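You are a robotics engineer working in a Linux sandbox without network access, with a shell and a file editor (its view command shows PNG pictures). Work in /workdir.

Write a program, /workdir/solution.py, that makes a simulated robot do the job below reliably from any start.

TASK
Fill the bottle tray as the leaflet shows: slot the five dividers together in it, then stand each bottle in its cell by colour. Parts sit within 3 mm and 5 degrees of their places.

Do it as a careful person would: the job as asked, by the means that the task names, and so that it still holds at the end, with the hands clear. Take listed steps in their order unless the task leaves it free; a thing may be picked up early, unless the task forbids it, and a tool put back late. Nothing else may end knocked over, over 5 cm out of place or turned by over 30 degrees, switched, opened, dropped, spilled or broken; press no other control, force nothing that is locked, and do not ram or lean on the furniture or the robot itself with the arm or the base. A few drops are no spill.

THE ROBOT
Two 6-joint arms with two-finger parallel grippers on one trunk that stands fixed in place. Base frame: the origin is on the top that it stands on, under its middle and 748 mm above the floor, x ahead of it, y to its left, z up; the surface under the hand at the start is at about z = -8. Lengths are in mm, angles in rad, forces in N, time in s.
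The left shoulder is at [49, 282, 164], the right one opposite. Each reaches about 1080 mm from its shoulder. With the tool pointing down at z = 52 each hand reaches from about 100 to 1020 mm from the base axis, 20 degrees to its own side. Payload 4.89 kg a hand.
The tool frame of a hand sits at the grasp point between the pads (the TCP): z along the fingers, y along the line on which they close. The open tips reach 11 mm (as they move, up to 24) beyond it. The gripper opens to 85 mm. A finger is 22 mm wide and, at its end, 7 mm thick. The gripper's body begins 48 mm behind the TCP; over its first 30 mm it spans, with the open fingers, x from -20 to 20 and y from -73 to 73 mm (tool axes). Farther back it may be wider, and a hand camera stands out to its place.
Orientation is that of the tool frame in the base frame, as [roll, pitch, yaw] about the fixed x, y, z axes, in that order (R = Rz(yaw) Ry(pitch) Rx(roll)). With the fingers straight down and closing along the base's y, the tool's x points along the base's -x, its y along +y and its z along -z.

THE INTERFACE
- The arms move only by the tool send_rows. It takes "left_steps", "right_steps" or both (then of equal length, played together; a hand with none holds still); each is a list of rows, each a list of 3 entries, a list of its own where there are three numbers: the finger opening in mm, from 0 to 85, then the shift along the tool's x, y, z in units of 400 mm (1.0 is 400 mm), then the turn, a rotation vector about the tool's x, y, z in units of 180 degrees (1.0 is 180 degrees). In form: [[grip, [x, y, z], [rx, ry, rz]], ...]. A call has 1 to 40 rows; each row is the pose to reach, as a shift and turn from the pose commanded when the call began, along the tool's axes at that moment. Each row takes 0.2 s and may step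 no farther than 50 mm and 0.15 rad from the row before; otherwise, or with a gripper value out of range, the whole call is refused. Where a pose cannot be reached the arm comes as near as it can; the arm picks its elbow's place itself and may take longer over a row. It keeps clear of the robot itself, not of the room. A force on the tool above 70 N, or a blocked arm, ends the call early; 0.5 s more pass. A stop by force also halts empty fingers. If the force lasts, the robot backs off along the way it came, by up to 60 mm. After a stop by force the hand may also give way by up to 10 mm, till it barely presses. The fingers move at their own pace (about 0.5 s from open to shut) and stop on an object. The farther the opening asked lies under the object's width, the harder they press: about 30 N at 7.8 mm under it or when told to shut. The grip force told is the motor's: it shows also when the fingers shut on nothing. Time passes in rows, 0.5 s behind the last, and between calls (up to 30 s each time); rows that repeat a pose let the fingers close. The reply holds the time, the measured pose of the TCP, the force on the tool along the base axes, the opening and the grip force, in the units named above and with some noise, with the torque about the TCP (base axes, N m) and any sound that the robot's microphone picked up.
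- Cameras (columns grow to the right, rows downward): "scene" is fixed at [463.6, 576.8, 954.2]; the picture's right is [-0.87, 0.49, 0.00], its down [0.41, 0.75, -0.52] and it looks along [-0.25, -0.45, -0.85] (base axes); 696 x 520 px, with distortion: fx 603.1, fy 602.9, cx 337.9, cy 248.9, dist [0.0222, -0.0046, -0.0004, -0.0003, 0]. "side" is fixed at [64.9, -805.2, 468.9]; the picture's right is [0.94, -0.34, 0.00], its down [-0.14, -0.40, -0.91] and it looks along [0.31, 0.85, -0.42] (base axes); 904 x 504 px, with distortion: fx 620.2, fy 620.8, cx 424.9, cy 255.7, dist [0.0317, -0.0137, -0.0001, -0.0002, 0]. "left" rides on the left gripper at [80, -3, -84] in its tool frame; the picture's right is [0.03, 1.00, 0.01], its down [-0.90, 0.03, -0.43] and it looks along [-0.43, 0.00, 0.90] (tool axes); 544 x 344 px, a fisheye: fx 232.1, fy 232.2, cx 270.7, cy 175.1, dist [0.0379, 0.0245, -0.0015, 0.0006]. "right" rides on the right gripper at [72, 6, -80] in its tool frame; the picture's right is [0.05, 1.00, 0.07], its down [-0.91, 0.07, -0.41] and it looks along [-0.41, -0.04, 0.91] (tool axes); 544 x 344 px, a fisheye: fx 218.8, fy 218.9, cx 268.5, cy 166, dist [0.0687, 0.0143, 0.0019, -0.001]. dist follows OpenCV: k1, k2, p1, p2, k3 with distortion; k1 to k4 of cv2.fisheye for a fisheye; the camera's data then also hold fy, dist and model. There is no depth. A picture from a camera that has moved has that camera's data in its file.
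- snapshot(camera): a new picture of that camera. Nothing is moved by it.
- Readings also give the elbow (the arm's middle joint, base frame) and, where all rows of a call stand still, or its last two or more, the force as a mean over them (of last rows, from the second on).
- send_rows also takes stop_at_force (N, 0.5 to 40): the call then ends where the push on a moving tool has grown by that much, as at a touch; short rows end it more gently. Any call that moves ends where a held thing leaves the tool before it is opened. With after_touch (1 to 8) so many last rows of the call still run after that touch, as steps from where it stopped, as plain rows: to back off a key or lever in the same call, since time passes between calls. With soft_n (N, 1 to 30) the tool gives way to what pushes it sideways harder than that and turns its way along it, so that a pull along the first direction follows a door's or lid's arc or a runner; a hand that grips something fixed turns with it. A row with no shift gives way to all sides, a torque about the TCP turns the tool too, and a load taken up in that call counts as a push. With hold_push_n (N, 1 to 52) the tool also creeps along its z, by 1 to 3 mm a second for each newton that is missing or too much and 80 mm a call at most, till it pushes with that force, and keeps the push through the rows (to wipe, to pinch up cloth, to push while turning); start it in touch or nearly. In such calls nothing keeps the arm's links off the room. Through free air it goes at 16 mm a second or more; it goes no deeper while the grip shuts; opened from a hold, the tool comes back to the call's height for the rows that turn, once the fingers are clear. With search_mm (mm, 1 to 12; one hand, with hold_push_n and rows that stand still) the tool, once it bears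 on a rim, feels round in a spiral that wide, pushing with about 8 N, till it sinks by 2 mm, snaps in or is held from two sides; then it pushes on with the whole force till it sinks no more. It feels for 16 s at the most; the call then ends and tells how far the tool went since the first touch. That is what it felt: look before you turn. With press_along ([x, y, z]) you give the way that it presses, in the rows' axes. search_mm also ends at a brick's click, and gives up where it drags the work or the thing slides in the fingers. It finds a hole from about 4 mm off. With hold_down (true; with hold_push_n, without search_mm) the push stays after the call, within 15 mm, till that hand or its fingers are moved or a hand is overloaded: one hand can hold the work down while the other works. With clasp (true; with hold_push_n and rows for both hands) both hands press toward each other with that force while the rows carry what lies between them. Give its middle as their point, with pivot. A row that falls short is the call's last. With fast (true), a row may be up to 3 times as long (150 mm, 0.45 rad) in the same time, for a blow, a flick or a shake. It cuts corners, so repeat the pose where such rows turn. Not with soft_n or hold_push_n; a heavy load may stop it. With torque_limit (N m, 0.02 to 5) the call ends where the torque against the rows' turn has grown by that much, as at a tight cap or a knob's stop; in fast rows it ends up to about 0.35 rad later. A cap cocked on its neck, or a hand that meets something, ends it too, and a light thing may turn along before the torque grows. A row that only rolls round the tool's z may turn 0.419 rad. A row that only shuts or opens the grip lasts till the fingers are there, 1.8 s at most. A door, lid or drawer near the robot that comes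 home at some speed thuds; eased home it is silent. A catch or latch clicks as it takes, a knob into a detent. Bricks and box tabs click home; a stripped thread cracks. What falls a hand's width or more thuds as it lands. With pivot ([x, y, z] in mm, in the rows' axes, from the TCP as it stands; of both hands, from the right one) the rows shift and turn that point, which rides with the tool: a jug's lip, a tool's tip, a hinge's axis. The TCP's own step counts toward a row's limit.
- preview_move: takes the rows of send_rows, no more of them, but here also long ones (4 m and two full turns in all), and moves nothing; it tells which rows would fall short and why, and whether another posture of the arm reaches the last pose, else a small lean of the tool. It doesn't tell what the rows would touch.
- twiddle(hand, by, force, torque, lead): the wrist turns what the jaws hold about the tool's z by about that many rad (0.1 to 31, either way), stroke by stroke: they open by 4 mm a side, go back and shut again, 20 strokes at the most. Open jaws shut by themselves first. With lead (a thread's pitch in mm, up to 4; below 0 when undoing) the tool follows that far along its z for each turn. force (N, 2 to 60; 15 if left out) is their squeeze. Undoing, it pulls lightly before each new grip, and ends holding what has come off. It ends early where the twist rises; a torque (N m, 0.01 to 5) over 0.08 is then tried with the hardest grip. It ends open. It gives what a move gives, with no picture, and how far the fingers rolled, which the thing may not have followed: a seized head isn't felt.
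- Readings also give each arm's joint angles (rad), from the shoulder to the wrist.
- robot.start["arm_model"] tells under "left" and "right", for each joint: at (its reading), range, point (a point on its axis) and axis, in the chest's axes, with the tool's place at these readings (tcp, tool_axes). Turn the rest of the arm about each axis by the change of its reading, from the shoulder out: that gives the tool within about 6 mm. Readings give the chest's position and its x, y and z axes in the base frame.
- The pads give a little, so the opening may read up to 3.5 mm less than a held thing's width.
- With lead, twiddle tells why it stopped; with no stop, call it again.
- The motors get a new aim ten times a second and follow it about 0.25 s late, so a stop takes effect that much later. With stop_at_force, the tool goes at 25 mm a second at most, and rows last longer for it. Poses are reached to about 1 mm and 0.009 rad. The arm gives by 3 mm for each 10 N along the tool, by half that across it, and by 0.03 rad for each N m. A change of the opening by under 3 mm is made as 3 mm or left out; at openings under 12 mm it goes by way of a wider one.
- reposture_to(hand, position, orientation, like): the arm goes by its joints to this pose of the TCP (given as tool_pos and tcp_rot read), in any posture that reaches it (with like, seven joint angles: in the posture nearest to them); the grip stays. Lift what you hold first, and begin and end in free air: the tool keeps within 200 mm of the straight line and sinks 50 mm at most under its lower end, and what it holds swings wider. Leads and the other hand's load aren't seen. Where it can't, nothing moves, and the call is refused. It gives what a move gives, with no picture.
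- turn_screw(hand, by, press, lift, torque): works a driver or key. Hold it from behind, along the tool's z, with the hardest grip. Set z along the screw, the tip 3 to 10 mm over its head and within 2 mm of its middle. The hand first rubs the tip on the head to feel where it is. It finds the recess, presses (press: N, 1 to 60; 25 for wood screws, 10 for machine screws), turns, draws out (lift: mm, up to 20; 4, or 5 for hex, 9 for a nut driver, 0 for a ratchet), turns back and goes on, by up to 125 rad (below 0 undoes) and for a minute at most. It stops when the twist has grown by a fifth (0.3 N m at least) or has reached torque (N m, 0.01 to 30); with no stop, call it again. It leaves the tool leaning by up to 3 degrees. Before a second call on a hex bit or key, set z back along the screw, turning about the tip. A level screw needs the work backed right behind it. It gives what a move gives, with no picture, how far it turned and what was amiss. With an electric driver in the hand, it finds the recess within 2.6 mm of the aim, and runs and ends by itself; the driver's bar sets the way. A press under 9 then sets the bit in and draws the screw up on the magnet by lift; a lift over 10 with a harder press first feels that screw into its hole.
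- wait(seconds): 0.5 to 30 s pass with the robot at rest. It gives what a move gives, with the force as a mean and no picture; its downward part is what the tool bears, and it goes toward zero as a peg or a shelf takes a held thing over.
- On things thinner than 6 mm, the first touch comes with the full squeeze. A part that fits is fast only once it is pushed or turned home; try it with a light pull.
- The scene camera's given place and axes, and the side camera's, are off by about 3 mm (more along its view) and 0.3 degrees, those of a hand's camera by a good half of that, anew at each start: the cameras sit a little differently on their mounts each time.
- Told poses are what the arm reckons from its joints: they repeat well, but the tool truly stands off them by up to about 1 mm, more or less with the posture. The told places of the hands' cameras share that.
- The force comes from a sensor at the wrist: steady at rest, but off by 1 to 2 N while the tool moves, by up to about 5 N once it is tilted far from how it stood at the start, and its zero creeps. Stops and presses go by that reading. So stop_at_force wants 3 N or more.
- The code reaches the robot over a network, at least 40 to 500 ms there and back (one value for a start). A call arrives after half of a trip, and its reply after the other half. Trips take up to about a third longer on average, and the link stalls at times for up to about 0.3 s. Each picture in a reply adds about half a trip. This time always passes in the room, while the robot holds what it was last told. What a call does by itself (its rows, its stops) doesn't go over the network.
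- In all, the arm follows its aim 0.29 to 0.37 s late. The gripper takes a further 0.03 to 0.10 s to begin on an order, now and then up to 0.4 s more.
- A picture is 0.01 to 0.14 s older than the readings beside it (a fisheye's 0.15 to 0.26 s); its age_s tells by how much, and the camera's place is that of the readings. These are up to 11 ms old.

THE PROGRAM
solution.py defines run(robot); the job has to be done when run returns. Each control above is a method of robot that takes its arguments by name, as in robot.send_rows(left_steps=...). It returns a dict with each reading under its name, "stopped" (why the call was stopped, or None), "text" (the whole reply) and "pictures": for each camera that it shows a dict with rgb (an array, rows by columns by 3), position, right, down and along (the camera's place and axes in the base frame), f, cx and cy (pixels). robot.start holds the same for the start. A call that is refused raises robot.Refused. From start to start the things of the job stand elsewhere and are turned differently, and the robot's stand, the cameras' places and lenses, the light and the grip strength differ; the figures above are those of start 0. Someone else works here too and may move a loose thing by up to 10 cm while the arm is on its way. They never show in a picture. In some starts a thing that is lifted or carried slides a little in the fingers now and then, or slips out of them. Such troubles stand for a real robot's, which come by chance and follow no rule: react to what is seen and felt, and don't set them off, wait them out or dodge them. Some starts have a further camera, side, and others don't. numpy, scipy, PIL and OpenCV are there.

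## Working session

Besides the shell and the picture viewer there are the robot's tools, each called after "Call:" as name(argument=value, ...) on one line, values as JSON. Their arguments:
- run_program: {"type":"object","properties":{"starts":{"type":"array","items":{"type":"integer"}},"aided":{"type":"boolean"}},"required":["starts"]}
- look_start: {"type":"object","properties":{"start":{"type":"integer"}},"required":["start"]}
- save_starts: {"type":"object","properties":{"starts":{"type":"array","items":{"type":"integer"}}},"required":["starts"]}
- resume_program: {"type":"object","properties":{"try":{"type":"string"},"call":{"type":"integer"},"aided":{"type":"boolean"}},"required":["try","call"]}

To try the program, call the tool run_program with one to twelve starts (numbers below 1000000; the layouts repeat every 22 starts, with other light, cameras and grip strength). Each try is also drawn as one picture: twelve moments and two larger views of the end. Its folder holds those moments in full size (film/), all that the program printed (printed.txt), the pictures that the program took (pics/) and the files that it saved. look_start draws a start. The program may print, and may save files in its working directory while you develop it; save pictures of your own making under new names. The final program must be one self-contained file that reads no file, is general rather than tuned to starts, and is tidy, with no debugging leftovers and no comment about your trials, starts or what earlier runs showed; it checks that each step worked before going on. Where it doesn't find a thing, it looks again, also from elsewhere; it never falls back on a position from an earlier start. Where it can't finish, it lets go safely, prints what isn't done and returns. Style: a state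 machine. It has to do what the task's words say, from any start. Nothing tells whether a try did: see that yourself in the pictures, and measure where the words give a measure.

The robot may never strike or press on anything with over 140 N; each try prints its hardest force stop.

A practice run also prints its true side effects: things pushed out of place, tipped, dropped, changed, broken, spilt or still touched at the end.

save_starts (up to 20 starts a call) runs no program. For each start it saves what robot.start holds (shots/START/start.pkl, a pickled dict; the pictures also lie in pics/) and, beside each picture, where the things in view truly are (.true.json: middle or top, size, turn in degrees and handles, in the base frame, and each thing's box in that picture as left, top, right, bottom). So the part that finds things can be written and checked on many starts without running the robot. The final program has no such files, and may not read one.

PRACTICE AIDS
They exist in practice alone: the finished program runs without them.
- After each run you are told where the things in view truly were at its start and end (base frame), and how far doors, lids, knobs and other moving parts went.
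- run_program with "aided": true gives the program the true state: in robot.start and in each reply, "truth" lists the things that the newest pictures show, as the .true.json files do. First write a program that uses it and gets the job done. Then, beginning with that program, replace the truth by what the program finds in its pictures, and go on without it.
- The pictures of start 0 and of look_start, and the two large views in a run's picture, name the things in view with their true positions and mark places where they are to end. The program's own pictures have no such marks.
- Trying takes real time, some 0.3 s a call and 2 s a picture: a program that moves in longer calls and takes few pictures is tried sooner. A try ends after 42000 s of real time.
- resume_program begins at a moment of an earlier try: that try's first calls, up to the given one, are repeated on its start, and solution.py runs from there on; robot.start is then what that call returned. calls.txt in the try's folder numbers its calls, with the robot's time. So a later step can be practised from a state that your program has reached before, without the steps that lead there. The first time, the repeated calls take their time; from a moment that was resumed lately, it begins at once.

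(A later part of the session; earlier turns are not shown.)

```bash
cd /workdir; cat dev/parts/70_hands.py dev/parts/75_grips.py
```

```text
# ---------------------------------------------------------------------------- both hands

SAFE_HEIGHT = 365.0
ARM_CLEARANCE = 35.0
HAND_CAMERA = np.array([78.0, 0.0, -82.0])


class Setback(Exception):
    """A step did not go as planned."""


class NoWay(Setback):
    """A hand cannot get to where it should."""


def other_hand(hand):
    return HANDS[hand == "left"]


def viewpoint(point, bearing, slant, distance):
    """A tool pose whose camera looks at the point from that bearing, slant from the upright, and distance."""
    eye = apply(pose(point, Z * bearing), distance * np.array([np.sin(slant), 0, np.cos(slant)]))
    return tool_down(eye, bearing, 0.35 - slant) @ pose(-HAND_CAMERA)


class Hands(Driver):
    """Moves the arms about among the things and each other, and takes the pictures."""

    def __init__(self, robot, bench):
        super().__init__(robot)
        self.bench = bench
        self.arms = {hand: Arm(hand, robot.start) for hand in HANDS}
        self.load = dict.fromkeys(HANDS)

    def nearest_first(self, point):
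        return sorted(HANDS, key=lambda hand: np.linalg.norm(point - self.arms[hand].base))

    def holds(self, hand):
        return bool(self.load[hand]) and self.width(hand) > 1.8

    def balls(self, hand, at=None):
        """The arm with its load, as it stands or at that pose."""
        at = self.at(hand) if at is None else at
        load = [carried(at, self.load[hand].balls())] if self.load[hand] else []
        return np.vstack([self.arms[hand].balls(at, self.width(hand))] + load)

    def view(self, camera):
        balls = [self.arms[hand].solve(self.at(hand)[None])[2][0][0] if hand == camera
                 else self.arms[hand].balls(self.at(hand), self.width(hand)) for hand in HANDS]
        gripper = (self.at(camera), self.width(camera)) if camera in HANDS else ()
        return View(camera, self.picture(camera), self.bench.mounts[camera], self.bench.table, np.vstack(balls), *gripper)

    def fixed_views(self):
        return [self.view(camera) for camera in self.bench.mounts if camera not in HANDS]

    def space(self, hand, alone=False, opening=None, without=None):
        """The hand's free space as it is, or empty at that opening; alone, the other arm is taken to give way."""
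        robot_balls = self.balls(other_hand(hand))[:4 if alone else None]
        things = [thing for thing in self.bench.things() if thing is not without]
        load = self.load[hand].balls() if self.load[hand] and opening is None else None
        opening = max(self.opening[hand], self.width(hand)) if opening is None else opening
        return Space(self.arms[hand], self.at(hand), opening, self.bench.table, things, robot_balls, load)

    def move(self, hand, way, **options):
        stop = self.follow(hand, way, **options)
        if stop:
            raise Setback(stop)

    def way_to(self, hand, goal):
        """A way to the goal that is free and that the arm can take, or None."""
        way = self.space(hand).route(self.aim[hand], goal)
        return way if way is not None and self.reaches(hand, way) else None

    def go(self, hand, goal, then=()):
        """Takes the hand to the goal; first the other arm makes room for this way and for the poses to come."""
        way = self.space(hand, alone=True).route(self.aim[hand], goal)
        if way is not None:
            ahead = np.vstack([self.balls(hand, at) for at in [goal, *then]])
            self.make_room(other_hand(hand), ahead, np.vstack([self.balls(hand, at) for at in way[::3]]))
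            way = self.way_to(hand, goal)
        if way is None or gap_to_balls(ahead, self.balls(other_hand(hand))) < 4:
            raise NoWay("there is no free way")
        self.move(hand, way)

    def make_room(self, hand, ahead, passed):
        """Parks the hand with its arm as clear as it gets of the balls where the other arm will be, or will pass."""
        def clearance(at):
            own = self.balls(hand, at)[4:]
            return sum(weight * min(gap_to_balls(own, balls), ARM_CLEARANCE) for weight, balls in ((0.75, ahead), (0.25, passed)))

        now = clearance(self.at(hand))
        if now == ARM_CLEARANCE or self.load[hand]:
            return
        arm = self.arms[hand]
        spots = [tool_down((*(arm.base[:2] + radius * np.array([np.cos(heading), arm.side * np.sin(heading)])), height), np.pi)
                 for height in (420, 560) for heading in (0.55, 0.8, 0.3, 1.1, 0.0, -0.4, -0.8) for radius in (355, 280, 480)]
        scores = [clearance(at) if room > 3 else now for at, room in zip(spots, self.space(hand).room(spots))]
        for k in np.argsort(np.negative(scores), kind="stable")[:8]:
            way = self.way_to(hand, spots[k]) if scores[k] > now else None
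            if way is not None:
                self.move(hand, way)
                return

    def try_go(self, hand, goal, then=()):
        try:
            self.go(hand, goal, then)
        except NoWay:
            return False
        return True

    def look_from(self, hand, station):
        """The view from that pose, in a list that is empty if the hand cannot get there."""
        return [self.view(hand)] if self.try_go(hand, station) else []

    def stations(self, hand, point, distance, turn):
        """Poses round a point for the hand to look from, as steep and as near to that distance as it can get."""
        bearings = np.linspace(-np.pi, np.pi, 12, endpoint=False) + turn
        rings = np.array([[viewpoint(point, bearing, slant, distance + farther) for bearing in bearings]
                          for farther in (0, 90) for slant in (0.42, 0.75)])
        space = self.space(hand, alone=True)
        free = np.array([space.room(ring) > 3 for ring in rings]) & (rings[..., 2, 3] > self.bench.table + 145)
        stations = rings[free.argmax(0), np.arange(len(bearings))][free.any(0)]
        return stations[np.argsort(self.arms[hand].solve(stations)[0][:, 5])]

    def look_round(self, point, distance, count, hand=None, turn=0.0):
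        """Views of a point from up to so many sides, by that hand or else by the one that gets farthest round it."""
        choices = [(each, self.stations(each, point, distance, turn)) for each in self.nearest_first(point) if hand in (each, None)]
        hand, stations = max(choices, key=lambda choice: len(choice[1]))
        chosen = np.unique(((np.arange(count) + 0.5) / count * len(stations)).astype(int))[:len(stations)]
        return [view for station in stations[chosen] for view in self.look_from(hand, station)]

    def watch(self, hand, part, poses):
        """Brings the hand's camera to where it sees the part's face while the other hand is at these poses."""
        busy = np.vstack([self.balls(other_hand(hand), at) for at in poses])
        screen = self.arms[other_hand(hand)].balls(poses[0], 20.0)
        stations = np.array([self.aim[hand]] + [
            viewpoint(part.middle, bearing, slant, distance) for distance in (270, 350) for slant in (0.75, 0.95)
            for bearing in yaw_of(part.at) + np.linspace(0, 2 * np.pi, 12, endpoint=False)])
        eyes = stations[:, :3, :3] @ HAND_CAMERA + stations[:, :3, 3]
        rays, distances = unit(eyes - part.middle), np.linalg.norm(eyes - part.middle, axis=1)
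        facing = np.hypot(*rays[:, :2].T) if part.kind == "bottle" else np.abs(rays @ part.at[:3, 1])
        off_axis = angle_between(-rays, stations[:, :3, 2] - 0.36 * stations[:, :3, 0])
        costs = distances / 100 - 6 * facing + 1.5 * (np.arange(len(eyes)) > 0)
        costs += np.linalg.norm(eyes - self.arms[hand].base, axis=1) / 400
        good = (self.space(hand).room(stations) > 3) & (facing > 0.3) & (off_axis < 0.45) & (distances < 500)
        good &= (gap_to_balls(chain(eyes, part.middle + 90 * rays, 20, 8), screen) > 0) & (stations[:, 2, 3] > self.bench.table + 145)
        for k in [k for k in np.argsort(costs) if good[k] and gap_to_balls(self.balls(hand, stations[k]), busy) > 15][:4]:
            way = self.way_to(hand, stations[k]) if k else []
            if way is not None:
                self.move(hand, way)
                return True
        return False


# ---------------------------------------------------------------------------- choosing a grip

PAD = 11.0
APPROACH, LOOK_RISE = 32.0, 23.0
LIFT = {"long": 85.0, "short": 85.0, "bottle": 25.0}
ARRIVAL = {"long": 85.0, "short": 90.0, "bottle": 128.0}
ENTRY = {"long": 62.0, "short": 66.0, "bottle": 80.0}
HANDOVER_COST, MOST_COST = 45.0, 125.0
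DRAGS = np.array([pose(turn=Z * k * np.pi / 12)[:3, 0] * length for length in (40, 80) for k in range(24)])
SKEWS = (0.07, 0.13, 0.16, 0.22, 0.29, 0.36, 0.44, 0.52, 0.6)
MEETINGS = np.array([
    tool_down((x, y, z), yaw, lean) @ pose(turn=X * roll) for x, y, z, yaw, lean, roll in
    itertools.product((340, 420, 260), (0, 90, -90), (250, 330), (0, 0.5, -0.5), (0, 0.4, -0.4), (0, 0.35, -0.35))])


class Grip:
    """How a hand holds a part.

    frame lies between the pads and has the tool's axes; it is given in the part's frame. The openings
    are those to take and to leave the part with, and give is how much shallower the fingers may hold it.
    To reach farther, the pads may come askew by skew; the part then lines up with them as it is lifted.
    """

    def __init__(self, frame, width, openings, give, cost, skew=0.0):
        self.point, self.width, self.give, self.cost = frame[:3, 3], width, give, cost
        self.slack = 2 * PAD * abs(skew)
        self.openings = (openings[0] + self.slack, openings[1])
        self.tool = frame @ pose(Z * (PAD - tip_reach(width)))
        self.taking = pose(self.point, X * skew) @ pose(-self.point) @ self.tool

    def way_up(self, at, rise, tilt):
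        """The tool poses that draw the part out along its own upright, unless it lies, and raise it."""
        held, found = inverse(self.tool), inverse(self.taking)
        drawn = rise if self.slack else 20.0 * (tilt < 1.1)
        way = [at @ pose((found - held)[:3, 3] + by * held[:3, 2]) for by in (0, drawn)]
        return way + [raised(way[-1], rise - drawn)]

    def sweep(self):
        """The points that the fingertips pass as they shut, as balls in the tool frame."""
        side, tip = Y * self.openings[0] / 2, Z * tip_reach(self.width)
        return np.vstack([chain(tip + X * x - side, tip + X * x + side, 0, 7) for x in (-10, 0, 10)])


def face_grip(kind, x, z, lean, cost, skew=0.0):
    _, thickness, height = SIZES[kind]
    return Grip(tool_down((x, 0, z), 0, lean), thickness, (16.0, 14.0), min(z, height - z) + 1, cost, skew)


def placing_grips(kind, skews=(0.0,)):
    """Grips that leave the part's lower end free to go into the tray, the handiest first."""
    top, leans = SIZES[kind][2], (0, 0.3, -0.3, 0.55, -0.55, 0.8, -0.8)
    if kind == "bottle":
        return [Grip(tool_down(Z * (top - 8), 0, lean), 2 * CAP_RADIUS, (48.0, 34.0), 4, 20 * abs(lean))
                for lean in leans + (1.05, -1.05, 1.3, -1.3)]
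    spots = [(20, 12), (-20, 12), (32, 12), (-32, 12), (20, 2), (-20, 2)] if kind == "short" else [(0, 8), (48, 8), (-48, 8)]
    grips = [face_grip(kind, x, top - inset, lean, 20 * abs(lean) + 7 * k, skew)
             for k, (x, inset) in enumerate(spots) for lean in leans for skew in skews]
    return sorted(grips, key=lambda grip: grip.cost)


def holding_grips(kind):
    """Grips that serve to hold the part out to the other hand: round a bottle's body, on a divider's faces or edges."""
    length, _, height = SIZES[kind]
    leans = np.linspace(-np.pi, np.pi, 16, endpoint=False)
    if kind == "bottle":
        grips = [Grip(tool_down(Z * z, 0, lean), 2 * BOTTLE_RADIUS, (60.0, 56.0), 2, 6 * abs(np.cos(lean)) + k)
                 for k, z in enumerate((42, 20)) for lean in leans]
    else:
        corners = itertools.product((length / 2 - 14, 14 - length / 2), (12, height - 12))
        grips = [face_grip(kind, x, z, lean, 0) for x, z in corners for lean in leans]
        spots = (28, -28, 0) if kind == "short" else (48, -48, 0, 96, -96)
        grips += [Grip(pose((x, 0, height / 2), X * side * np.pi / 2) @ pose(turn=Y * lean), height, (height + 15, height + 15),
                       6, 4 + k + 25 * abs(lean)) for k, x in enumerate(spots) for side in (-1, 1) for lean in (0, 0.35, -0.35)]

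    def clear_of_palm(grip):
        balls = tool_balls(grip.width)
        palm = carried(grip.tool, balls[balls[:, 2] < -65])
        return (depth_in([Thing(kind, np.eye(4))], palm[:, :3]) + palm[:, 3]).max() < -12

    return list(filter(clear_of_palm, grips))


def spins(kind):
    """The turns about its upright that leave a part as it is."""
    count = 16 if kind == "bottle" else 2
    return np.array([pose(turn=Z * 2 * np.pi * k / count) for k in range(count)])


def backed(at, by):
    """Tool poses drawn back in the plane of the pads: upward where that is upright, else along the fingers."""
    closing, pointing, back = at[..., :3, 1], at[..., :3, 2], at.copy()
    back[..., :3, 3] += by * unit(Z - closing * closing[..., 2:] - 2 * np.abs(closing[..., 2:]) * pointing)
    return back


def lookout(pick):
    """From where a hand looks at the part before it takes it."""
    return raised(backed(pick, APPROACH), LOOK_RISE)


def tightness(room):
    """The cost of having so little room; it is infinite where there is none."""
    return np.where(room > -2, 0.6 * np.maximum(10 - room, 0) + 30 * (room < 0.5), np.inf)


class Move:
    """One hand's plan to take a part, maybe from a giver's move, and to put it in its place or else to hand it on.

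    spin turns the grip round the part where it is taken, and end_spin where it is put; end_spin is None to hand it on.
    """

    def __init__(self, hand, part, place, grip, spin, end_spin, cost):
        self.hand, self.part, self.place, self.grip = hand, part, place, grip
        self.spin, self.end_spin, self.cost = spin, end_spin, cost
        self.giver, self.watched, self.entry = None, False, ENTRY[part.kind]
        self.tries = self.setbacks = 0

    @property
    def pick(self):
        return self.part.at @ self.spin @ self.grip.taking

    @property
    def engaged(self):
        """Whether the part has to stay in its place while it is put right: a short divider would draw the long one out."""
        return self.entry < ENTRY[self.part.kind]


class Planner:
    """Chooses how to bring one part to one place; failures are the hands and poses at which taking has gone wrong."""

    def __init__(self, hands, part, place, failures):
        self.hands, self.part, self.place, self.failures = hands, part, place, failures
        self.bench, self.spins = hands.bench, spins(part.kind)
        self.others = [thing for thing in self.bench.things() if thing is not part]

    def shunning(self, hand, picks):
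        costs = np.zeros(len(picks))
        for at in (at for failed_hand, at in self.failures if failed_hand == hand):
            apart = inverse(at) @ picks
            costs += (np.linalg.norm(apart[:, :3, 3], axis=1) < 45) * (6 + 14 * (np.linalg.norm(turn_of(apart), axis=1) < 0.6))
        return costs

    def pick_costs(self, hand, grip):
        """For each spin, the cost of taking the part where it is."""
        picks = self.part.at @ self.spins @ grip.taking
        space = self.hands.space(hand, True, grip.openings[0], self.part)
        way = [backed(picks, grip.give), backed(picks, APPROACH), grip.way_up(picks, LIFT[self.part.kind] + 30, self.part.tilt)[-1]]
        wishes = [space.room(picks), self.hands.space(hand, True, 85.0, self.part).room(lookout(picks))]
        costs = tightness(np.min([space.room(poses) for poses in way], axis=0)) + self.shunning(hand, picks)
        costs[depth_in(self.others, carried(picks, grip.sweep())[..., :3]).max(1) > -1.5] = np.inf
        return costs + sum(np.minimum(tightness(room), 15) for room in wishes) / 3

    def put_costs(self, hand, grip):
        """For each spin, the cost of putting the part in its place."""
        puts = self.bench.goal(self.place) @ self.spins @ grip.tool
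        space = self.hands.space(hand, True, grip.openings[1], self.part)
        return tightness(np.min([space.room(raised(puts, share * ARRIVAL[self.part.kind])) for share in (0, 0.5, 1)], axis=0))

    def ways_to_put(self, hand):
        """The grips with which the hand can put the part in its place: cost, grip and best spin."""
        costs = ((grip, self.put_costs(hand, grip)) for grip in placing_grips(self.part.kind))
        return [(grip.cost + cost.min(), grip, self.spins[cost.argmin()]) for grip, cost in costs if cost.min() < np.inf]

    def direct_move(self, grips):
        """The handiest move by which one hand brings the part to the place, or None."""
        part, goal, best = self.part, self.bench.goal(self.place), None
        engaged = self.bench.sits_in(part, self.place)
        for grip, (rank, hand) in itertools.product(grips, enumerate(self.hands.nearest_first(part.middle))):
            taking, putting = (self.hands.arms[hand].solve(at @ self.spins @ tool) for at, tool in ((part.at, grip.taking), (goal, grip.tool)))
            if not (taking[1].any() and putting[1].any()) or best and best.cost < grip.cost + 14 * rank + 3:
                continue
            rolls = [taking[0][:, 5], putting[0][:, 5]]
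            total = grip.cost + 14 * rank + np.add.outer(self.pick_costs(hand, grip), self.put_costs(hand, grip))
            total += (40 if engaged else 0.4) * np.abs(np.subtract.outer(*rolls)) + 0.2 * np.add.outer(*np.abs(rolls))
            first, last = np.unravel_index(total.argmin(), total.shape)
            if total.min() < (best.cost if best else np.inf):
                best = Move(hand, part, self.place, grip, self.spins[first], self.spins[last], total.min())
        if best and engaged:
            best.entry = max(part.at[2, 3] - goal[2, 3], 0) + 2
        return best

    def first_move(self):
        """The handiest move that brings the part to the place, or on its way there; or None."""
        kind = self.part.kind
        best = self.direct_move(placing_grips(kind))
        for skew in SKEWS if kind != "bottle" and self.part.tilt < 0.3 and not self.bench.tray.covers(self.part.middle) else ():
            best = best or self.direct_move(placing_grips(kind, (skew, -skew)))
        if best and (best.engaged or best.cost < HANDOVER_COST + 5):
            return best
        placers = [hand for hand in HANDS if self.ways_to_put(hand)]
        for hand, grip in itertools.product(HANDS if placers else (), holding_grips(kind) + placing_grips(kind)):
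            total = grip.cost + HANDOVER_COST * (1 if other_hand(hand) in placers else 1.6) + self.pick_costs(hand, grip)
            if total.min() < (best.cost if best else np.inf):
                best = Move(hand, self.part, self.place, grip, self.spins[total.argmin()], None, total.min())
        return best

    def handover(self, held):
        """The pose at which the move that holds the part offers it, and the other hand's move; or None."""
        taker, load = other_hand(held.hand), self.hands.load[held.hand]
        ways = self.ways_to_put(taker) + [(2 * HANDOVER_COST + grip.cost, grip, None) for grip in holding_grips(load.kind)]
        fingers = np.vstack([tool_balls(held.grip.width), tool_balls(held.grip.openings[1])])
        for (cost, grip, end_spin), spin in itertools.product(sorted(ways, key=lambda way: way[0]), self.spins):
            taken = load.at @ spin @ grip.tool
            if 0.9 < angle_between(taken[:3, 2], Z) < 2.4 and gap_to_balls(carried(taken, tool_balls(grip.openings[0])), fingers) > 14:
                offer = self.meeting(held.hand, taken, grip)
                if offer is not None:
                    move = Move(taker, self.part, self.place, grip, spin, end_spin, cost)
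                    move.giver = held
                    return offer, move
        return None

    def meeting(self, giver, taken, grip):
        """A pose for the giver at which both tools point down and toward each other; taken is the taker's pose in its frame."""
        hands, taker = self.hands, other_hand(giver)
        down, across = unit(Z + taken[:3, 2]), unit(Z - taken[:3, 2]) * hands.arms[taker].side
        between = stacked([hands.load[giver].middle], np.stack([np.cross(across, down), across, down], -1))
        offers = raised(MEETINGS, self.bench.table) @ inverse(between)
        offers = offers[hands.space(giver, True).room(offers) > 12]
        for way in (lambda at: at, lookout):
            offers = offers[hands.space(taker, True, 85.0).room(way(offers @ taken)) > 12]
        for offer in offers[self.shunning(taker, offers @ taken) == 0][:40]:
            pick, giving = offer @ taken, hands.arms[giver].balls(offer, hands.width(giver))
            way = [(pick, grip.openings[0]), (backed(pick, APPROACH), grip.openings[0]), (lookout(pick), 85.0)]
            if min(gap_to_balls(hands.arms[taker].balls(*step), giving) for step in way) > 12:
                return offer
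        return None

    def drag(self, tried):
        """A hand, its pose with the shut fingertips on the part, and a shift toward free room that is unlike those tried; or None."""
        part, hands = self.part, self.hands
        outline = apply(part.at, edges_of(part, part.middle + 500 * Z)[:, :3])
        ways = outline + np.linspace(0, 1, 9)[:, None, None, None] * DRAGS[:, None]
        depths = depth_in(self.others, ways)
        rubbing = np.maximum(depths - np.maximum(depths[0], -3), 0).sum(2).mean(0)
        costs = rubbing + np.maximum(depths[-1].max(1), -50) + 0.3 * np.maximum(np.abs(part.middle[0] + DRAGS[:, 0] - 330) - 130, 0)
        costs += sum(40 * (angle_between(DRAGS, shift) < 0.5) for shift in tried)
        for shift, hand, share in itertools.product(DRAGS[np.argsort(costs)[:10]], hands.nearest_first(part.middle), (0.5, 0.25, 0)):
            ahead = np.clip(np.linalg.norm(part.size) * unit(shift) @ part.at[:3, :3], -part.size, part.size) / 2
            point = part.middle + Z * part.size[1] / 2 + part.at[:3, :3] @ (share * ahead * [part.kind != "bottle", 0, 1])
            poses = np.array([tool_down(point, yaw, lean) @ pose(-Z * FINGER_REACH) for lean in (0, 0.5, -0.5) for yaw in np.arange(8) * np.pi / 4])
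            space = hands.space(hand, True, 0.0, part)
            rooms = np.min([space.room(pose(by) @ poses) for by in (0 * Z, shift / 2, shift, 70 * Z)], axis=0)
            if rooms.max() > 0:
                return hand, poses[np.argmax(rooms > min(rooms.max(), 8) - 1)], shift
        return None
```

```bash
cd /workdir; cat dev/parts/10_arm.py dev/parts/20_plan.py dev/parts/30_view.py
```

```text
# ---------------------------------------------------------------------------- the arms

UPPER_ARM, FOREARM, WRIST_LINK, TOOL_LENGTH = 425.0, 392.0, 100.0, 242.0
SHOULDER_OFFSET, WRIST_OFFSET = 138.0, 134.0
FINGER_REACH = 24.0
MAST = np.vstack([chain((0, 0, 20), (0, 0, 50), 46, 2), chain((20, 0, 92), (-90, 0, 92), 38, 4),
                  chain((0, 0, 120), (-170, 0, 820), 24, 22)])


def tip_reach(opening):
    """How far the fingertips stand out beyond the TCP."""
    return np.interp(opening, (0, 25, 45, 55, 70, 85), (FINGER_REACH, 23.7, 22.0, 20.3, 16.6, 11.0))


def tool_balls(opening):
    """The gripper with its camera, in the tool frame."""
    balls = [chain((0, 0, -95), (0, 0, -215), 41, 4), [(-42, 0, -102, 28), (88, 0, -98, 27), (58, 0, -112, 14)]]
    tip = tip_reach(opening)
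    for side in (-1, 1):
        pad = side * (opening / 2 + 7)
        balls += [chain((x, pad, tip - 8), (x, pad, tip - 34), 8, 3) for x in (-4, 4)]
        balls.append(chain((0, side * (opening / 2 + 15), tip - 51), (0, side * 52, -72), 17, 4))
        balls.append([(0, side * 25, -68, 23), (0, side * 52, -88, 21)])
    return np.vstack(balls)


class Arm:
    """Kinematics of one arm, elbow up; the left arm is the right one's mirror image."""

    def __init__(self, hand, start):
        model = start["arm_model"][hand]
        self.hand = hand
        self.base = np.array(model["point"][0]) + np.array(start["chest position"])
        self.side = 1.0 if hand == "right" else -1.0
        self.limits = np.delete(np.array(model["range"]), 2, axis=0)

    def wrist_frame(self, points, pointing):
        """Wrist centres, the arm's forward and sideways axes, and the wrist link's direction."""
        wrist = points - TOOL_LENGTH * pointing
        flat = (wrist - self.base)[:, :2]
        offset = np.arcsin(np.minimum(WRIST_OFFSET / (np.linalg.norm(flat, axis=1) + 1e-9), 1))
        heading = np.arctan2(flat[:, 1], flat[:, 0]) - self.side * offset
        forward = np.stack([np.cos(heading), np.sin(heading), 0 * heading], -1)
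        across = np.cross(Z, forward)
        return wrist, forward, self.side * across, unit(np.cross(pointing, across))

    def solve(self, poses):
        """Joint angles, whether they can be had, and the links' balls for a stack of poses."""
        pointing, tool_x = poses[:, :3, 2], poses[:, :3, 0]
        wrist, forward, inward, link = self.wrist_frame(poses[:, :3, 3], pointing)
        end = wrist - WRIST_LINK * link - self.base
        out, up = dot(end, forward), end[:, 2]
        bend = (out ** 2 + up ** 2 - UPPER_ARM ** 2 - FOREARM ** 2) / (2 * UPPER_ARM * FOREARM)
        elbow = np.arccos(np.clip(bend, -1, 1))
        lift = np.arctan2(out, up) - np.arctan2(FOREARM * np.sin(elbow), UPPER_ARM + FOREARM * np.cos(elbow))
        joints = np.stack([
            self.side * np.arctan2(forward[:, 1], forward[:, 0]), lift, elbow,
            lift + elbow + np.arctan2(link[:, 2], dot(link, forward)),
            np.arccos(np.clip(dot(pointing, inward), -1, 1)),
            self.side * np.arctan2(-dot(tool_x, np.cross(pointing, link)), -dot(tool_x, link))], -1)
        possible = ((joints > self.limits[:, 0] + 0.06) & (joints < self.limits[:, 1] - 0.06)).all(1)
        possible &= (elbow > 0.22) & (dot(wrist - self.base, forward) > 90) & (np.sin(joints[:, 4]) > 0.3)

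        joint = self.base + UPPER_ARM * (np.sin(lift)[:, None] * forward + np.cos(lift)[:, None] * Z)
        fore = self.base + out[:, None] * forward + up[:, None] * Z
        upper = np.concatenate([
            chain(self.base - Z * 120 + 0 * inward, self.base + Z * 15, 63, 4),
            chain(self.base + 90 * inward, self.base + SHOULDER_OFFSET * inward, 88, 3),
            chain(self.base + SHOULDER_OFFSET * inward, joint + SHOULDER_OFFSET * inward, 52, 10)], 1)
        middle = np.concatenate([chain(joint + 20 * inward, joint + 150 * inward, 60, 4),
                                 chain(joint + 7 * inward, fore + 7 * inward, 42, 10)], 1)
        lower = np.concatenate([chain(fore - 12 * inward, fore + WRIST_OFFSET * inward, 43, 4),
                                chain(wrist - 115 * link, wrist, 43, 4),
                                chain(wrist - 22 * pointing, wrist, 43, 1)], 1)
        return joints, possible, (upper, middle, lower)

    def balls(self, at, opening):
        return np.vstack([part[0] for part in self.solve(at[None])[2]] + [carried(at, tool_balls(opening))])

    def poses_along(self, points, first, last, share):
        """Poses at the points that turn from the first to the last within the wrist's range."""
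        pointing = unit(first[:3, 2] + share[:, None] * (last[:3, 2] - first[:3, 2]))
        rolls = self.side * self.solve(np.stack([first, last]))[0][:, 5]
        roll = (rolls[0] + share * (rolls[1] - rolls[0]))[:, None]
        link = self.wrist_frame(points, pointing)[3]
        tool_x = -link * np.cos(roll) - np.cross(pointing, link) * np.sin(roll)
        poses = np.tile(np.eye(4), (len(points), 1, 1))
        poses[:, :3] = np.stack([tool_x, np.cross(pointing, tool_x), pointing, points], -1)
        return poses


# ---------------------------------------------------------------------------- free ways

ROW_SHIFT, ROW_TURN = 42.0, 0.135
ROBOT_MARGIN = 8.0
CLEARANCE = 18.0
NO_REACH = -999.0


class Space:
    """What one arm has to keep clear of, with its opening and its load (balls, tool frame)."""

    def __init__(self, arm, now, opening, table, things, robot_balls, load=None):
        self.arm, self.table, self.robot_balls = arm, table, np.vstack([MAST, robot_balls])
        self.tool = tool_balls(opening) if load is None else np.vstack([tool_balls(opening), load])
        self.boxes = [box for thing in things if thing.kind != "bottle" for box in self.boxes_of(thing)]
        self.bottles = [thing.balls() for thing in things if thing.kind == "bottle"]
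        self.shoulder_gaps = np.minimum(self.gaps_to_things(arm.solve(now[None])[2][0][:, 4:], []) - 4, 0)

    @staticmethod
    def boxes_of(thing):
        """A thing's boxes; the leaflet also has its prop, and behind that the wall."""
        if thing.kind != "leaflet":
            return thing.boxes()
        foot = pose(thing.at[:3, 3], Z * yaw_of(thing.at))
        rear = apply(foot, [(-210, 200, 0), (210, 200, 0)])[:, 0].max()
        return thing.boxes() + [(foot @ pose((0, 135, 45)), np.array([205.0, 65, 55])),
                                (foot @ pose((0, 165, 100)), np.array([205.0, 35, 110])),
                                (pose((rear + 160, 0, 0)), np.array([100.0, 3000, 3000]))]

    def gaps_to_things(self, balls, boxes):
        gaps = [gap_to_box(balls, box) for box in boxes] + [gap_to_balls(balls, bottle) for bottle in self.bottles]
        return np.stack(gaps + [(balls[..., 2] - balls[..., 3]).min(1) - self.table], -1)

    def gaps(self, poses):
        """At each pose, the gap to each obstacle. The shoulder may stay as near to a thing as it is now."""
        _, possible, (upper, middle, lower) = self.arm.solve(poses)
        upper, middle, lower = upper[possible], middle[possible], lower[possible]
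        tool = carried(poses[possible], self.tool)
        hand = np.concatenate([lower, tool], 1)
        moving = np.concatenate([middle, hand], 1)
        gaps = np.column_stack([
            gap_to_balls(hand, upper) - ROBOT_MARGIN, gap_to_balls(tool, middle),
            gap_to_balls(np.concatenate([upper, moving], 1), self.robot_balls) - ROBOT_MARGIN,
            self.gaps_to_things(upper[:, 4:], []) - self.shoulder_gaps, self.gaps_to_things(moving, self.boxes)])
        result = np.full((len(poses), gaps.shape[1]), NO_REACH)
        result[possible] = gaps
        return result

    def room(self, poses):
        """The least gap at each pose."""
        poses = np.array(poses)
        return np.concatenate([[]] + [self.gaps(poses[k:k + 100]).min(1) for k in range(0, len(poses), 100)])

    def ground_tracks(self, a, b):
        """Ways from a to b as seen from above: straight, round the arm's base, and bowed."""
        share = np.linspace(0, 1, 41)[:, None]
        centre = self.arm.base[:2]
        straight = a + share * (b - a)
        polar = np.array([(np.hypot(*p), np.arctan2(p[1], p[0])) for p in (a - centre, b - centre)])
        radius, angle = (polar[0] + share * (polar[1] - polar[0])).T
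        outward = np.stack([np.cos(angle), np.sin(angle)], -1)
        bow = np.sin(np.pi * share)
        aside = unit(np.array([a[1] - b[1], b[0] - a[0]]))
        return ([straight] + [centre + (radius[:, None] + by * bow) * outward for by in (0, 80)]
                + [straight + by * bow * aside for by in (70, -70, 160, -160)])

    def way_over(self, first, last, track, height):
        """Up to the height, along the track while turning, and down: poses one row apart."""
        lower, upper = np.maximum([first[2, 3], last[2, 3]], height)
        length = np.hypot(np.linalg.norm(np.diff(track, axis=0), axis=1).sum(), upper - lower)
        joints = self.arm.solve(np.stack([first, last]))[0]
        turn = abs(np.diff(joints[:, 5] - joints[:, 0])[0]) + angle_between(first[:3, 2], last[:3, 2])
        share = np.linspace(0, 1, int(max(length / ROW_SHIFT, turn / ROW_TURN)) + 2)
        along = [np.interp(share, np.linspace(0, 1, len(track)), track[:, k]) for k in (0, 1)]
        level = self.arm.poses_along(np.stack(along + [lower + share * (upper - lower)], -1), first, last, share)
        return np.array(line(first, level[0]) + list(level[1:]) + line(level[-1], last))

    def way_out(self, at):
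        """The pose itself or, if that is cramped, a roomier one a short way up and aside."""
        steps = [np.array([20 * np.cos(angle), 20 * np.sin(angle), 15]) for angle in np.arange(8) * np.pi / 4]
        rooms = np.min([self.room([pose(times * step) @ at for step in steps]) for times in (1, 2, 3)], axis=0)
        return pose(3 * steps[rooms.argmax()]) @ at if self.room([at])[0] < min(rooms.max(), 2 * CLEARANCE) else at

    def route(self, first, last):
        """A free way between two poses, or None."""
        way = self.plain_route(first, last)
        if way is None and self.room([last])[0] > -ROBOT_MARGIN:
            way = self.plain_route(self.way_out(first), self.way_out(last))
            return None if way is None else np.array([self.way_out(first), *way, last])
        return way

    def plain_route(self, first, last):
        """The shortest free way up, over and down, if possible above the bottles' height; or None."""
        ends = self.gaps(np.stack([first, last]))
        if ends[1, 0] == NO_REACH:
            return None
        tool = carried(np.stack([first, last]), self.tool)
        depth = (np.array([first[2, 3], last[2, 3]]) - (tool[..., 2] - tool[..., 3]).min(1)).max()
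        over = self.table + BOTTLE_HEIGHT + CLEARANCE + 2 + depth
        heights = [over + rise for rise in (0, 45, 100, 170, 250, -40, -90)]
        if np.linalg.norm((first - last)[:2, 3]) < 30:
            heights.insert(0, self.table)
        best, best_spare = None, -CLEARANCE
        for height in heights:
            tracks = self.ground_tracks(first[:2, 3], last[:2, 3])
            for way in sorted((self.way_over(first, last, track, height) for track in tracks), key=len):
                away = np.stack([np.linalg.norm(way[:, :2, 3] - end[:2, 3], axis=1) for end in (first, last)])
                eased = ends[:, None] - 2 + away[..., None] * np.where(ends[:, None] == NO_REACH, 10.0, 0.1)
                wanted, gaps = np.minimum(eased.min(0), CLEARANCE), self.gaps(way)
                spare = (gaps - wanted).min()
                if spare >= 0:
                    return way
                if spare > best_spare and (gaps >= np.minimum(wanted, 2)).all():
                    best, best_spare = way, spare
        return best


def line(first, last, shift=ROW_SHIFT, turn=ROW_TURN):
    """Poses on the straight way from the first (left out) to the last."""
    step = inverse(first) @ last
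    move, twist = step[:3, 3], turn_of(step)
    count = max(1, int(np.ceil(max(np.linalg.norm(move) / shift, np.linalg.norm(twist) / turn) - 1e-6)))
    return [first @ pose(move * k / count, twist * k / count) for k in range(1, count + 1)]


class Driver:
    """Talks to the robot in base-frame poses and keeps its newest readings."""

    def __init__(self, robot):
        self.robot = robot
        self.reading = dict(robot.start)
        self.aim = {hand: self.at(hand) for hand in HANDS}
        self.opening = {hand: min(85.0, self.width(hand)) for hand in HANDS}

    def at(self, hand):
        T = pose(self.reading[hand + "_tool_pos"])
        T[:3, :3] = Rotation.from_euler("xyz", self.reading[hand + "_tcp_rot"]).as_matrix()
        return T

    def width(self, hand):
        return self.reading[hand + "_grip_width"]

    def force(self, hand):
        return np.array(self.reading[hand + "_wrist_force"])

    def rows(self, hand, poses, unwound=False):
        """The poses as rows; unwound, their turns run on past a half turn."""
        steps = inverse(self.aim[hand]) @ np.array(poses)
        turns = turn_of(steps) / np.pi
        for before, turn in zip(turns, turns[1:]) if unwound else ():
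            turn -= 2 * unit(turn) * (np.linalg.norm(turn - before) > 1)
        return {hand + "_steps": [[float(self.opening[hand]), (step[:3, 3] / 400).tolist(), turn.tolist()]
                                  for step, turn in zip(steps, turns)]}

    def reaches(self, hand, way):
        """Whether the robot expects to get through these poses."""
        picked = np.unique(np.linspace(0, len(way) - 1, 40).round().astype(int))
        return "fall short" not in self.robot.preview_move(**self.rows(hand, way[picked], unwound=True))["text"]

    def follow(self, hand, way, row=49.0, **options):
        """Moves the hand through the poses, no more than so far a row; returns why it stopped early, or None."""
        poses = []
        for target in way:
            poses += line(poses[-1] if poses else self.aim[hand], target, row, 0.148)
        for first in range(0, len(poses), 40):
            part = poses[first:first + 40]
            reply = self.robot.send_rows(**self.rows(hand, part), **options)
            self.reading.update(reply)
            stop = reply["stopped"] or ("out of reach" if "out of reach" in reply["text"] else None)
            self.aim[hand] = self.at(hand) if stop or "hold_push_n" in options else part[-1]
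            if stop:
                return stop
        return None

    def settle(self, hand, goal):
        """Moves straight to a near pose and takes out what the arm falls short of it."""
        for _ in range(3):
            self.aim[hand] = self.at(hand)
            miss = inverse(self.aim[hand]) @ goal
            if np.linalg.norm(miss[:3, 3]) < 0.35 and np.linalg.norm(turn_of(miss)) < 0.003:
                break
            stop = self.follow(hand, [goal], row=20.0)
            if stop:
                return stop
        return None

    def grip(self, hand, opening):
        self.opening[hand] = opening
        self.follow(hand, [self.aim[hand]])
        return self.width(hand)

    def picture(self, camera):
        return self.robot.snapshot(camera=camera)["pictures"][camera]


# ---------------------------------------------------------------------------- pictures

HUES = {"red": 1, "yellow": 45, "green": 129, "blue": 216, "card": 30}
GAMMA = 2.0
FREE_SIGHT = 9000.0


def hsv_of(rgb):
    hsv = cv2.cvtColor(np.ascontiguousarray(rgb, np.float32).reshape(1, -1, 3), cv2.COLOR_RGB2HSV)
    return np.moveaxis(hsv.reshape(rgb.shape), -1, 0)


def likeness(rgb, colour):
    """How far, from 0 to 1, balanced pixels look like a bottle's colour or like card."""
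    hue, saturation, value = hsv_of(rgb)
    if colour == "white":
        return np.clip((0.25 - saturation) / 0.08, 0, 1) * np.clip((value - 0.25) / 0.15, 0, 1)
    off = np.abs((hue - HUES[colour] + 180) % 360 - 180)
    return np.clip((22 - off) / 6, 0, 1) * np.clip((saturation - 0.19) / 0.1, 0, 1) * np.clip(value / 0.06 - 1, 0, 1)


def colour_of(rgb):
    """The bottle colour that is nearest to one balanced pixel."""
    hue, saturation, _ = hsv_of(rgb)
    return "white" if saturation < 0.17 else min(COLOURS[:-1], key=lambda name: abs((hue - HUES[name] + 180) % 360 - 180))


def gripper_outline(opening):
    """Convex pieces that cover the gripper, as clouds of points in the tool frame."""
    tip, pad = tip_reach(opening), opening / 2
    sections = [(11.5, [(pad, tip), (pad + 14, tip - 3), (pad + 14, tip - 40), (pad, tip - 40)]),
                (20, [(pad, tip - 38), (pad + 14, tip - 38), (22, -90), (5, -90)]),
                (15, [(pad + 5, tip - 36), (pad + 29, tip - 42), (72, -75), (20, -90)]),
                (20, [(0, -46), (30, -46), (45, -90), (0, -90)])]
    pieces = []
    for side, (half, corners) in itertools.product((-1, 1), sections):
        points = np.array([(x, side * y, z) for x in (-half, half) for y, z in corners])
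        pieces.append(((points[:, None] + points[None]) / 2).reshape(-1, 3))
    return pieces


class View:
    """A picture with its camera, balanced so that the table reads about 1 in every channel."""

    def __init__(self, camera, picture, mount, table, arm_balls, tool=None, opening=None):
        self.camera, self.lens, self.mount, self.tool = camera, picture, mount, tool
        self.hand = camera in HANDS
        self.told = pose(picture["position"])
        axes = np.array([picture["right"], picture["down"], picture["along"]]).T
        self.told[:3, :3] = Rotation.from_matrix(axes).as_matrix()
        self.rgb = picture["rgb"].astype(np.float32)
        height, width = self.rgb.shape[:2]
        self.sight = np.pad(self.distances_to(arm_balls)[3:-3, 3:-3], 3)
        self.gripper = np.zeros((height, width), np.uint8)
        if self.hand:
            rows, columns = np.indices((height, width))
            self.sight *= np.hypot(columns - picture["cx"], rows - picture["cy"]) < 0.475 * width
            for piece in gripper_outline(opening):
                hull = cv2.convexHull(self.project(apply(tool, piece)).round().astype(np.int32))
                cv2.fillConvexPoly(self.gripper, hull, 1)
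            self.gripper = cv2.erode(cv2.dilate(self.gripper, np.ones((13, 13), np.uint8)), np.ones((9, 9), np.uint8))
        self.rgb /= self.table_colour(table)
        self.light = self.rgb ** GAMMA

    @property
    def frame(self):
        """The camera's pose: the told one, put right by what is known of its mount's error."""
        return self.told @ pose(self.mount[:3], self.mount[3:])

    def detach(self):
        """Gives this view a mount error of its own, to be fitted without changing the camera's."""
        self.told, self.mount = self.frame, np.zeros(6)
        return self.mount

    def project(self, points):
        frame, lens = self.frame, self.lens
        x, y, z = np.moveaxis((points - frame[:3, 3]) @ frame[:3, :3], -1, 0)
        k = np.append(lens.get("dist", []), np.zeros(5))
        if lens.get("model") == "fisheye":
            radius = np.hypot(x, y) + 1e-9
            angle = np.minimum(np.arctan2(radius, z), 1.7)
            scale = angle * np.polyval([k[3], k[2], k[1], k[0], 1], angle ** 2) / radius
            u, v = x * scale, y * scale
        else:
            depth = np.maximum(z, 0.7 * np.hypot(x, y) + 1e-6)
            x, y = x / depth, y / depth
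            square = x * x + y * y
            scale = np.polyval([k[4], k[1], k[0], 1], square)
            u = x * scale + 2 * k[2] * x * y + k[3] * (square + 2 * x * x)
            v = y * scale + 2 * k[3] * x * y + k[2] * (square + 2 * y * y)
        return np.stack([lens["f"] * u + lens["cx"], lens.get("fy", lens["f"]) * v + lens["cy"]], -1) - 0.5

    @staticmethod
    def sample(image, pixels):
        """An image's values at a two-dimensional array of pixel positions."""
        pixels = pixels.astype(np.float32)
        return cv2.remap(image, pixels[..., 0], pixels[..., 1], cv2.INTER_LINEAR, borderMode=cv2.BORDER_REPLICATE)

    def distances_to(self, balls):
        """For each pixel, how far the camera sees till it meets one of the balls."""
        distances = np.full(self.rgb.shape[:2], FREE_SIGHT, np.float32)
        angles, eye = np.linspace(0, 2 * np.pi, 17)[:, None], self.told[:3, 3]
        for *centre, radius in sorted(balls, key=lambda ball: -np.linalg.norm(ball[:3] - eye)):
            ray = unit(centre - eye)
            if ray @ self.told[:3, 2] > (0.0 if self.hand else 0.5):
                across = unit(np.cross(ray, self.told[:3, 0]))
                rim = centre + radius * (np.cos(angles) * across + np.sin(angles) * np.cross(ray, across))
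                cv2.fillPoly(distances, [self.project(rim).round().astype(np.int32)], float(ray @ (centre - eye) - radius / 2))
        return distances

    def shows(self, points, pixels=None):
        """Which points lie in the picture and behind neither an arm nor the camera's own gripper."""
        pixels = (self.project(points) if pixels is None else pixels).round().astype(int)
        columns = np.clip(pixels[..., 0], 0, self.sight.shape[1] - 1)
        rows = np.clip(pixels[..., 1], 0, self.sight.shape[0] - 1)
        shown = np.linalg.norm(points - self.told[:3, 3], axis=-1) < self.sight[rows, columns]
        if self.hand:
            shown &= (self.gripper[rows, columns] == 0) | ((points - self.tool[:3, 3]) @ self.tool[:3, 0] > 11)
        return shown

    def sees(self, points, boxes=(), balls=()):
        """Which points the picture shows with no arm, box or ball in front of them."""
        eye = self.frame[:3, 3]
        seen = self.shows(points)
        lengths = np.linalg.norm(points - eye, axis=1)
        every = np.vstack([np.zeros((0, 4)), *balls])
        along = unit(points - eye) @ (every[:, :3] - eye).T
        aside = dot(every[:, :3] - eye, every[:, :3] - eye) - along ** 2
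        seen &= ~((aside < every[:, 3] ** 2) & (along > 0) & (along < lengths[:, None])).any(1)
        for frame, half in boxes:
            origin = (eye - frame[:3, 3]) @ frame[:3, :3]
            rays = (points - eye) @ frame[:3, :3] + 1e-9
            ends = np.stack([(-half - origin) / rays, (half - origin) / rays])
            enter, leave = ends.min(0).max(1), np.minimum(ends.max(0).min(1), 1)
            seen &= (leave - np.maximum(enter, 0)) * lengths < 0.3
        return seen

    def table_colour(self, table):
        eye, along = self.told[:3, 3], self.told[:3, 2]
        centre = eye if self.hand else eye + along * (table - eye[2]) / min(along[2], -0.2)
        xs, ys = np.meshgrid(np.arange(80, 520, 20), centre[1] + np.arange(-260, 261, 20))
        points = np.stack([xs.ravel(), ys.ravel(), np.full(xs.size, table)], -1)
        points = points[self.sees(points)]
        smooth = cv2.blur(self.rgb, (5, 5))
        colours = self.sample(smooth, self.project(points)[None])[0] if len(points) > 30 else smooth[self.sight == FREE_SIGHT][::50]
        colours = colours[colours.sum(1) >= 0.6 * np.median(colours.sum(1))] + 1
        tints = np.log(colours[:, ::2] / colours[:, 1:2])
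        alike = np.linalg.norm(tints[:, None] - tints[None], axis=-1) < 0.05
        votes = alike.sum(1) / (1 + (np.linalg.norm(tints, axis=1) / 0.25) ** 4)
        return np.median(colours[alike[np.argmax(votes)]], axis=0)
```

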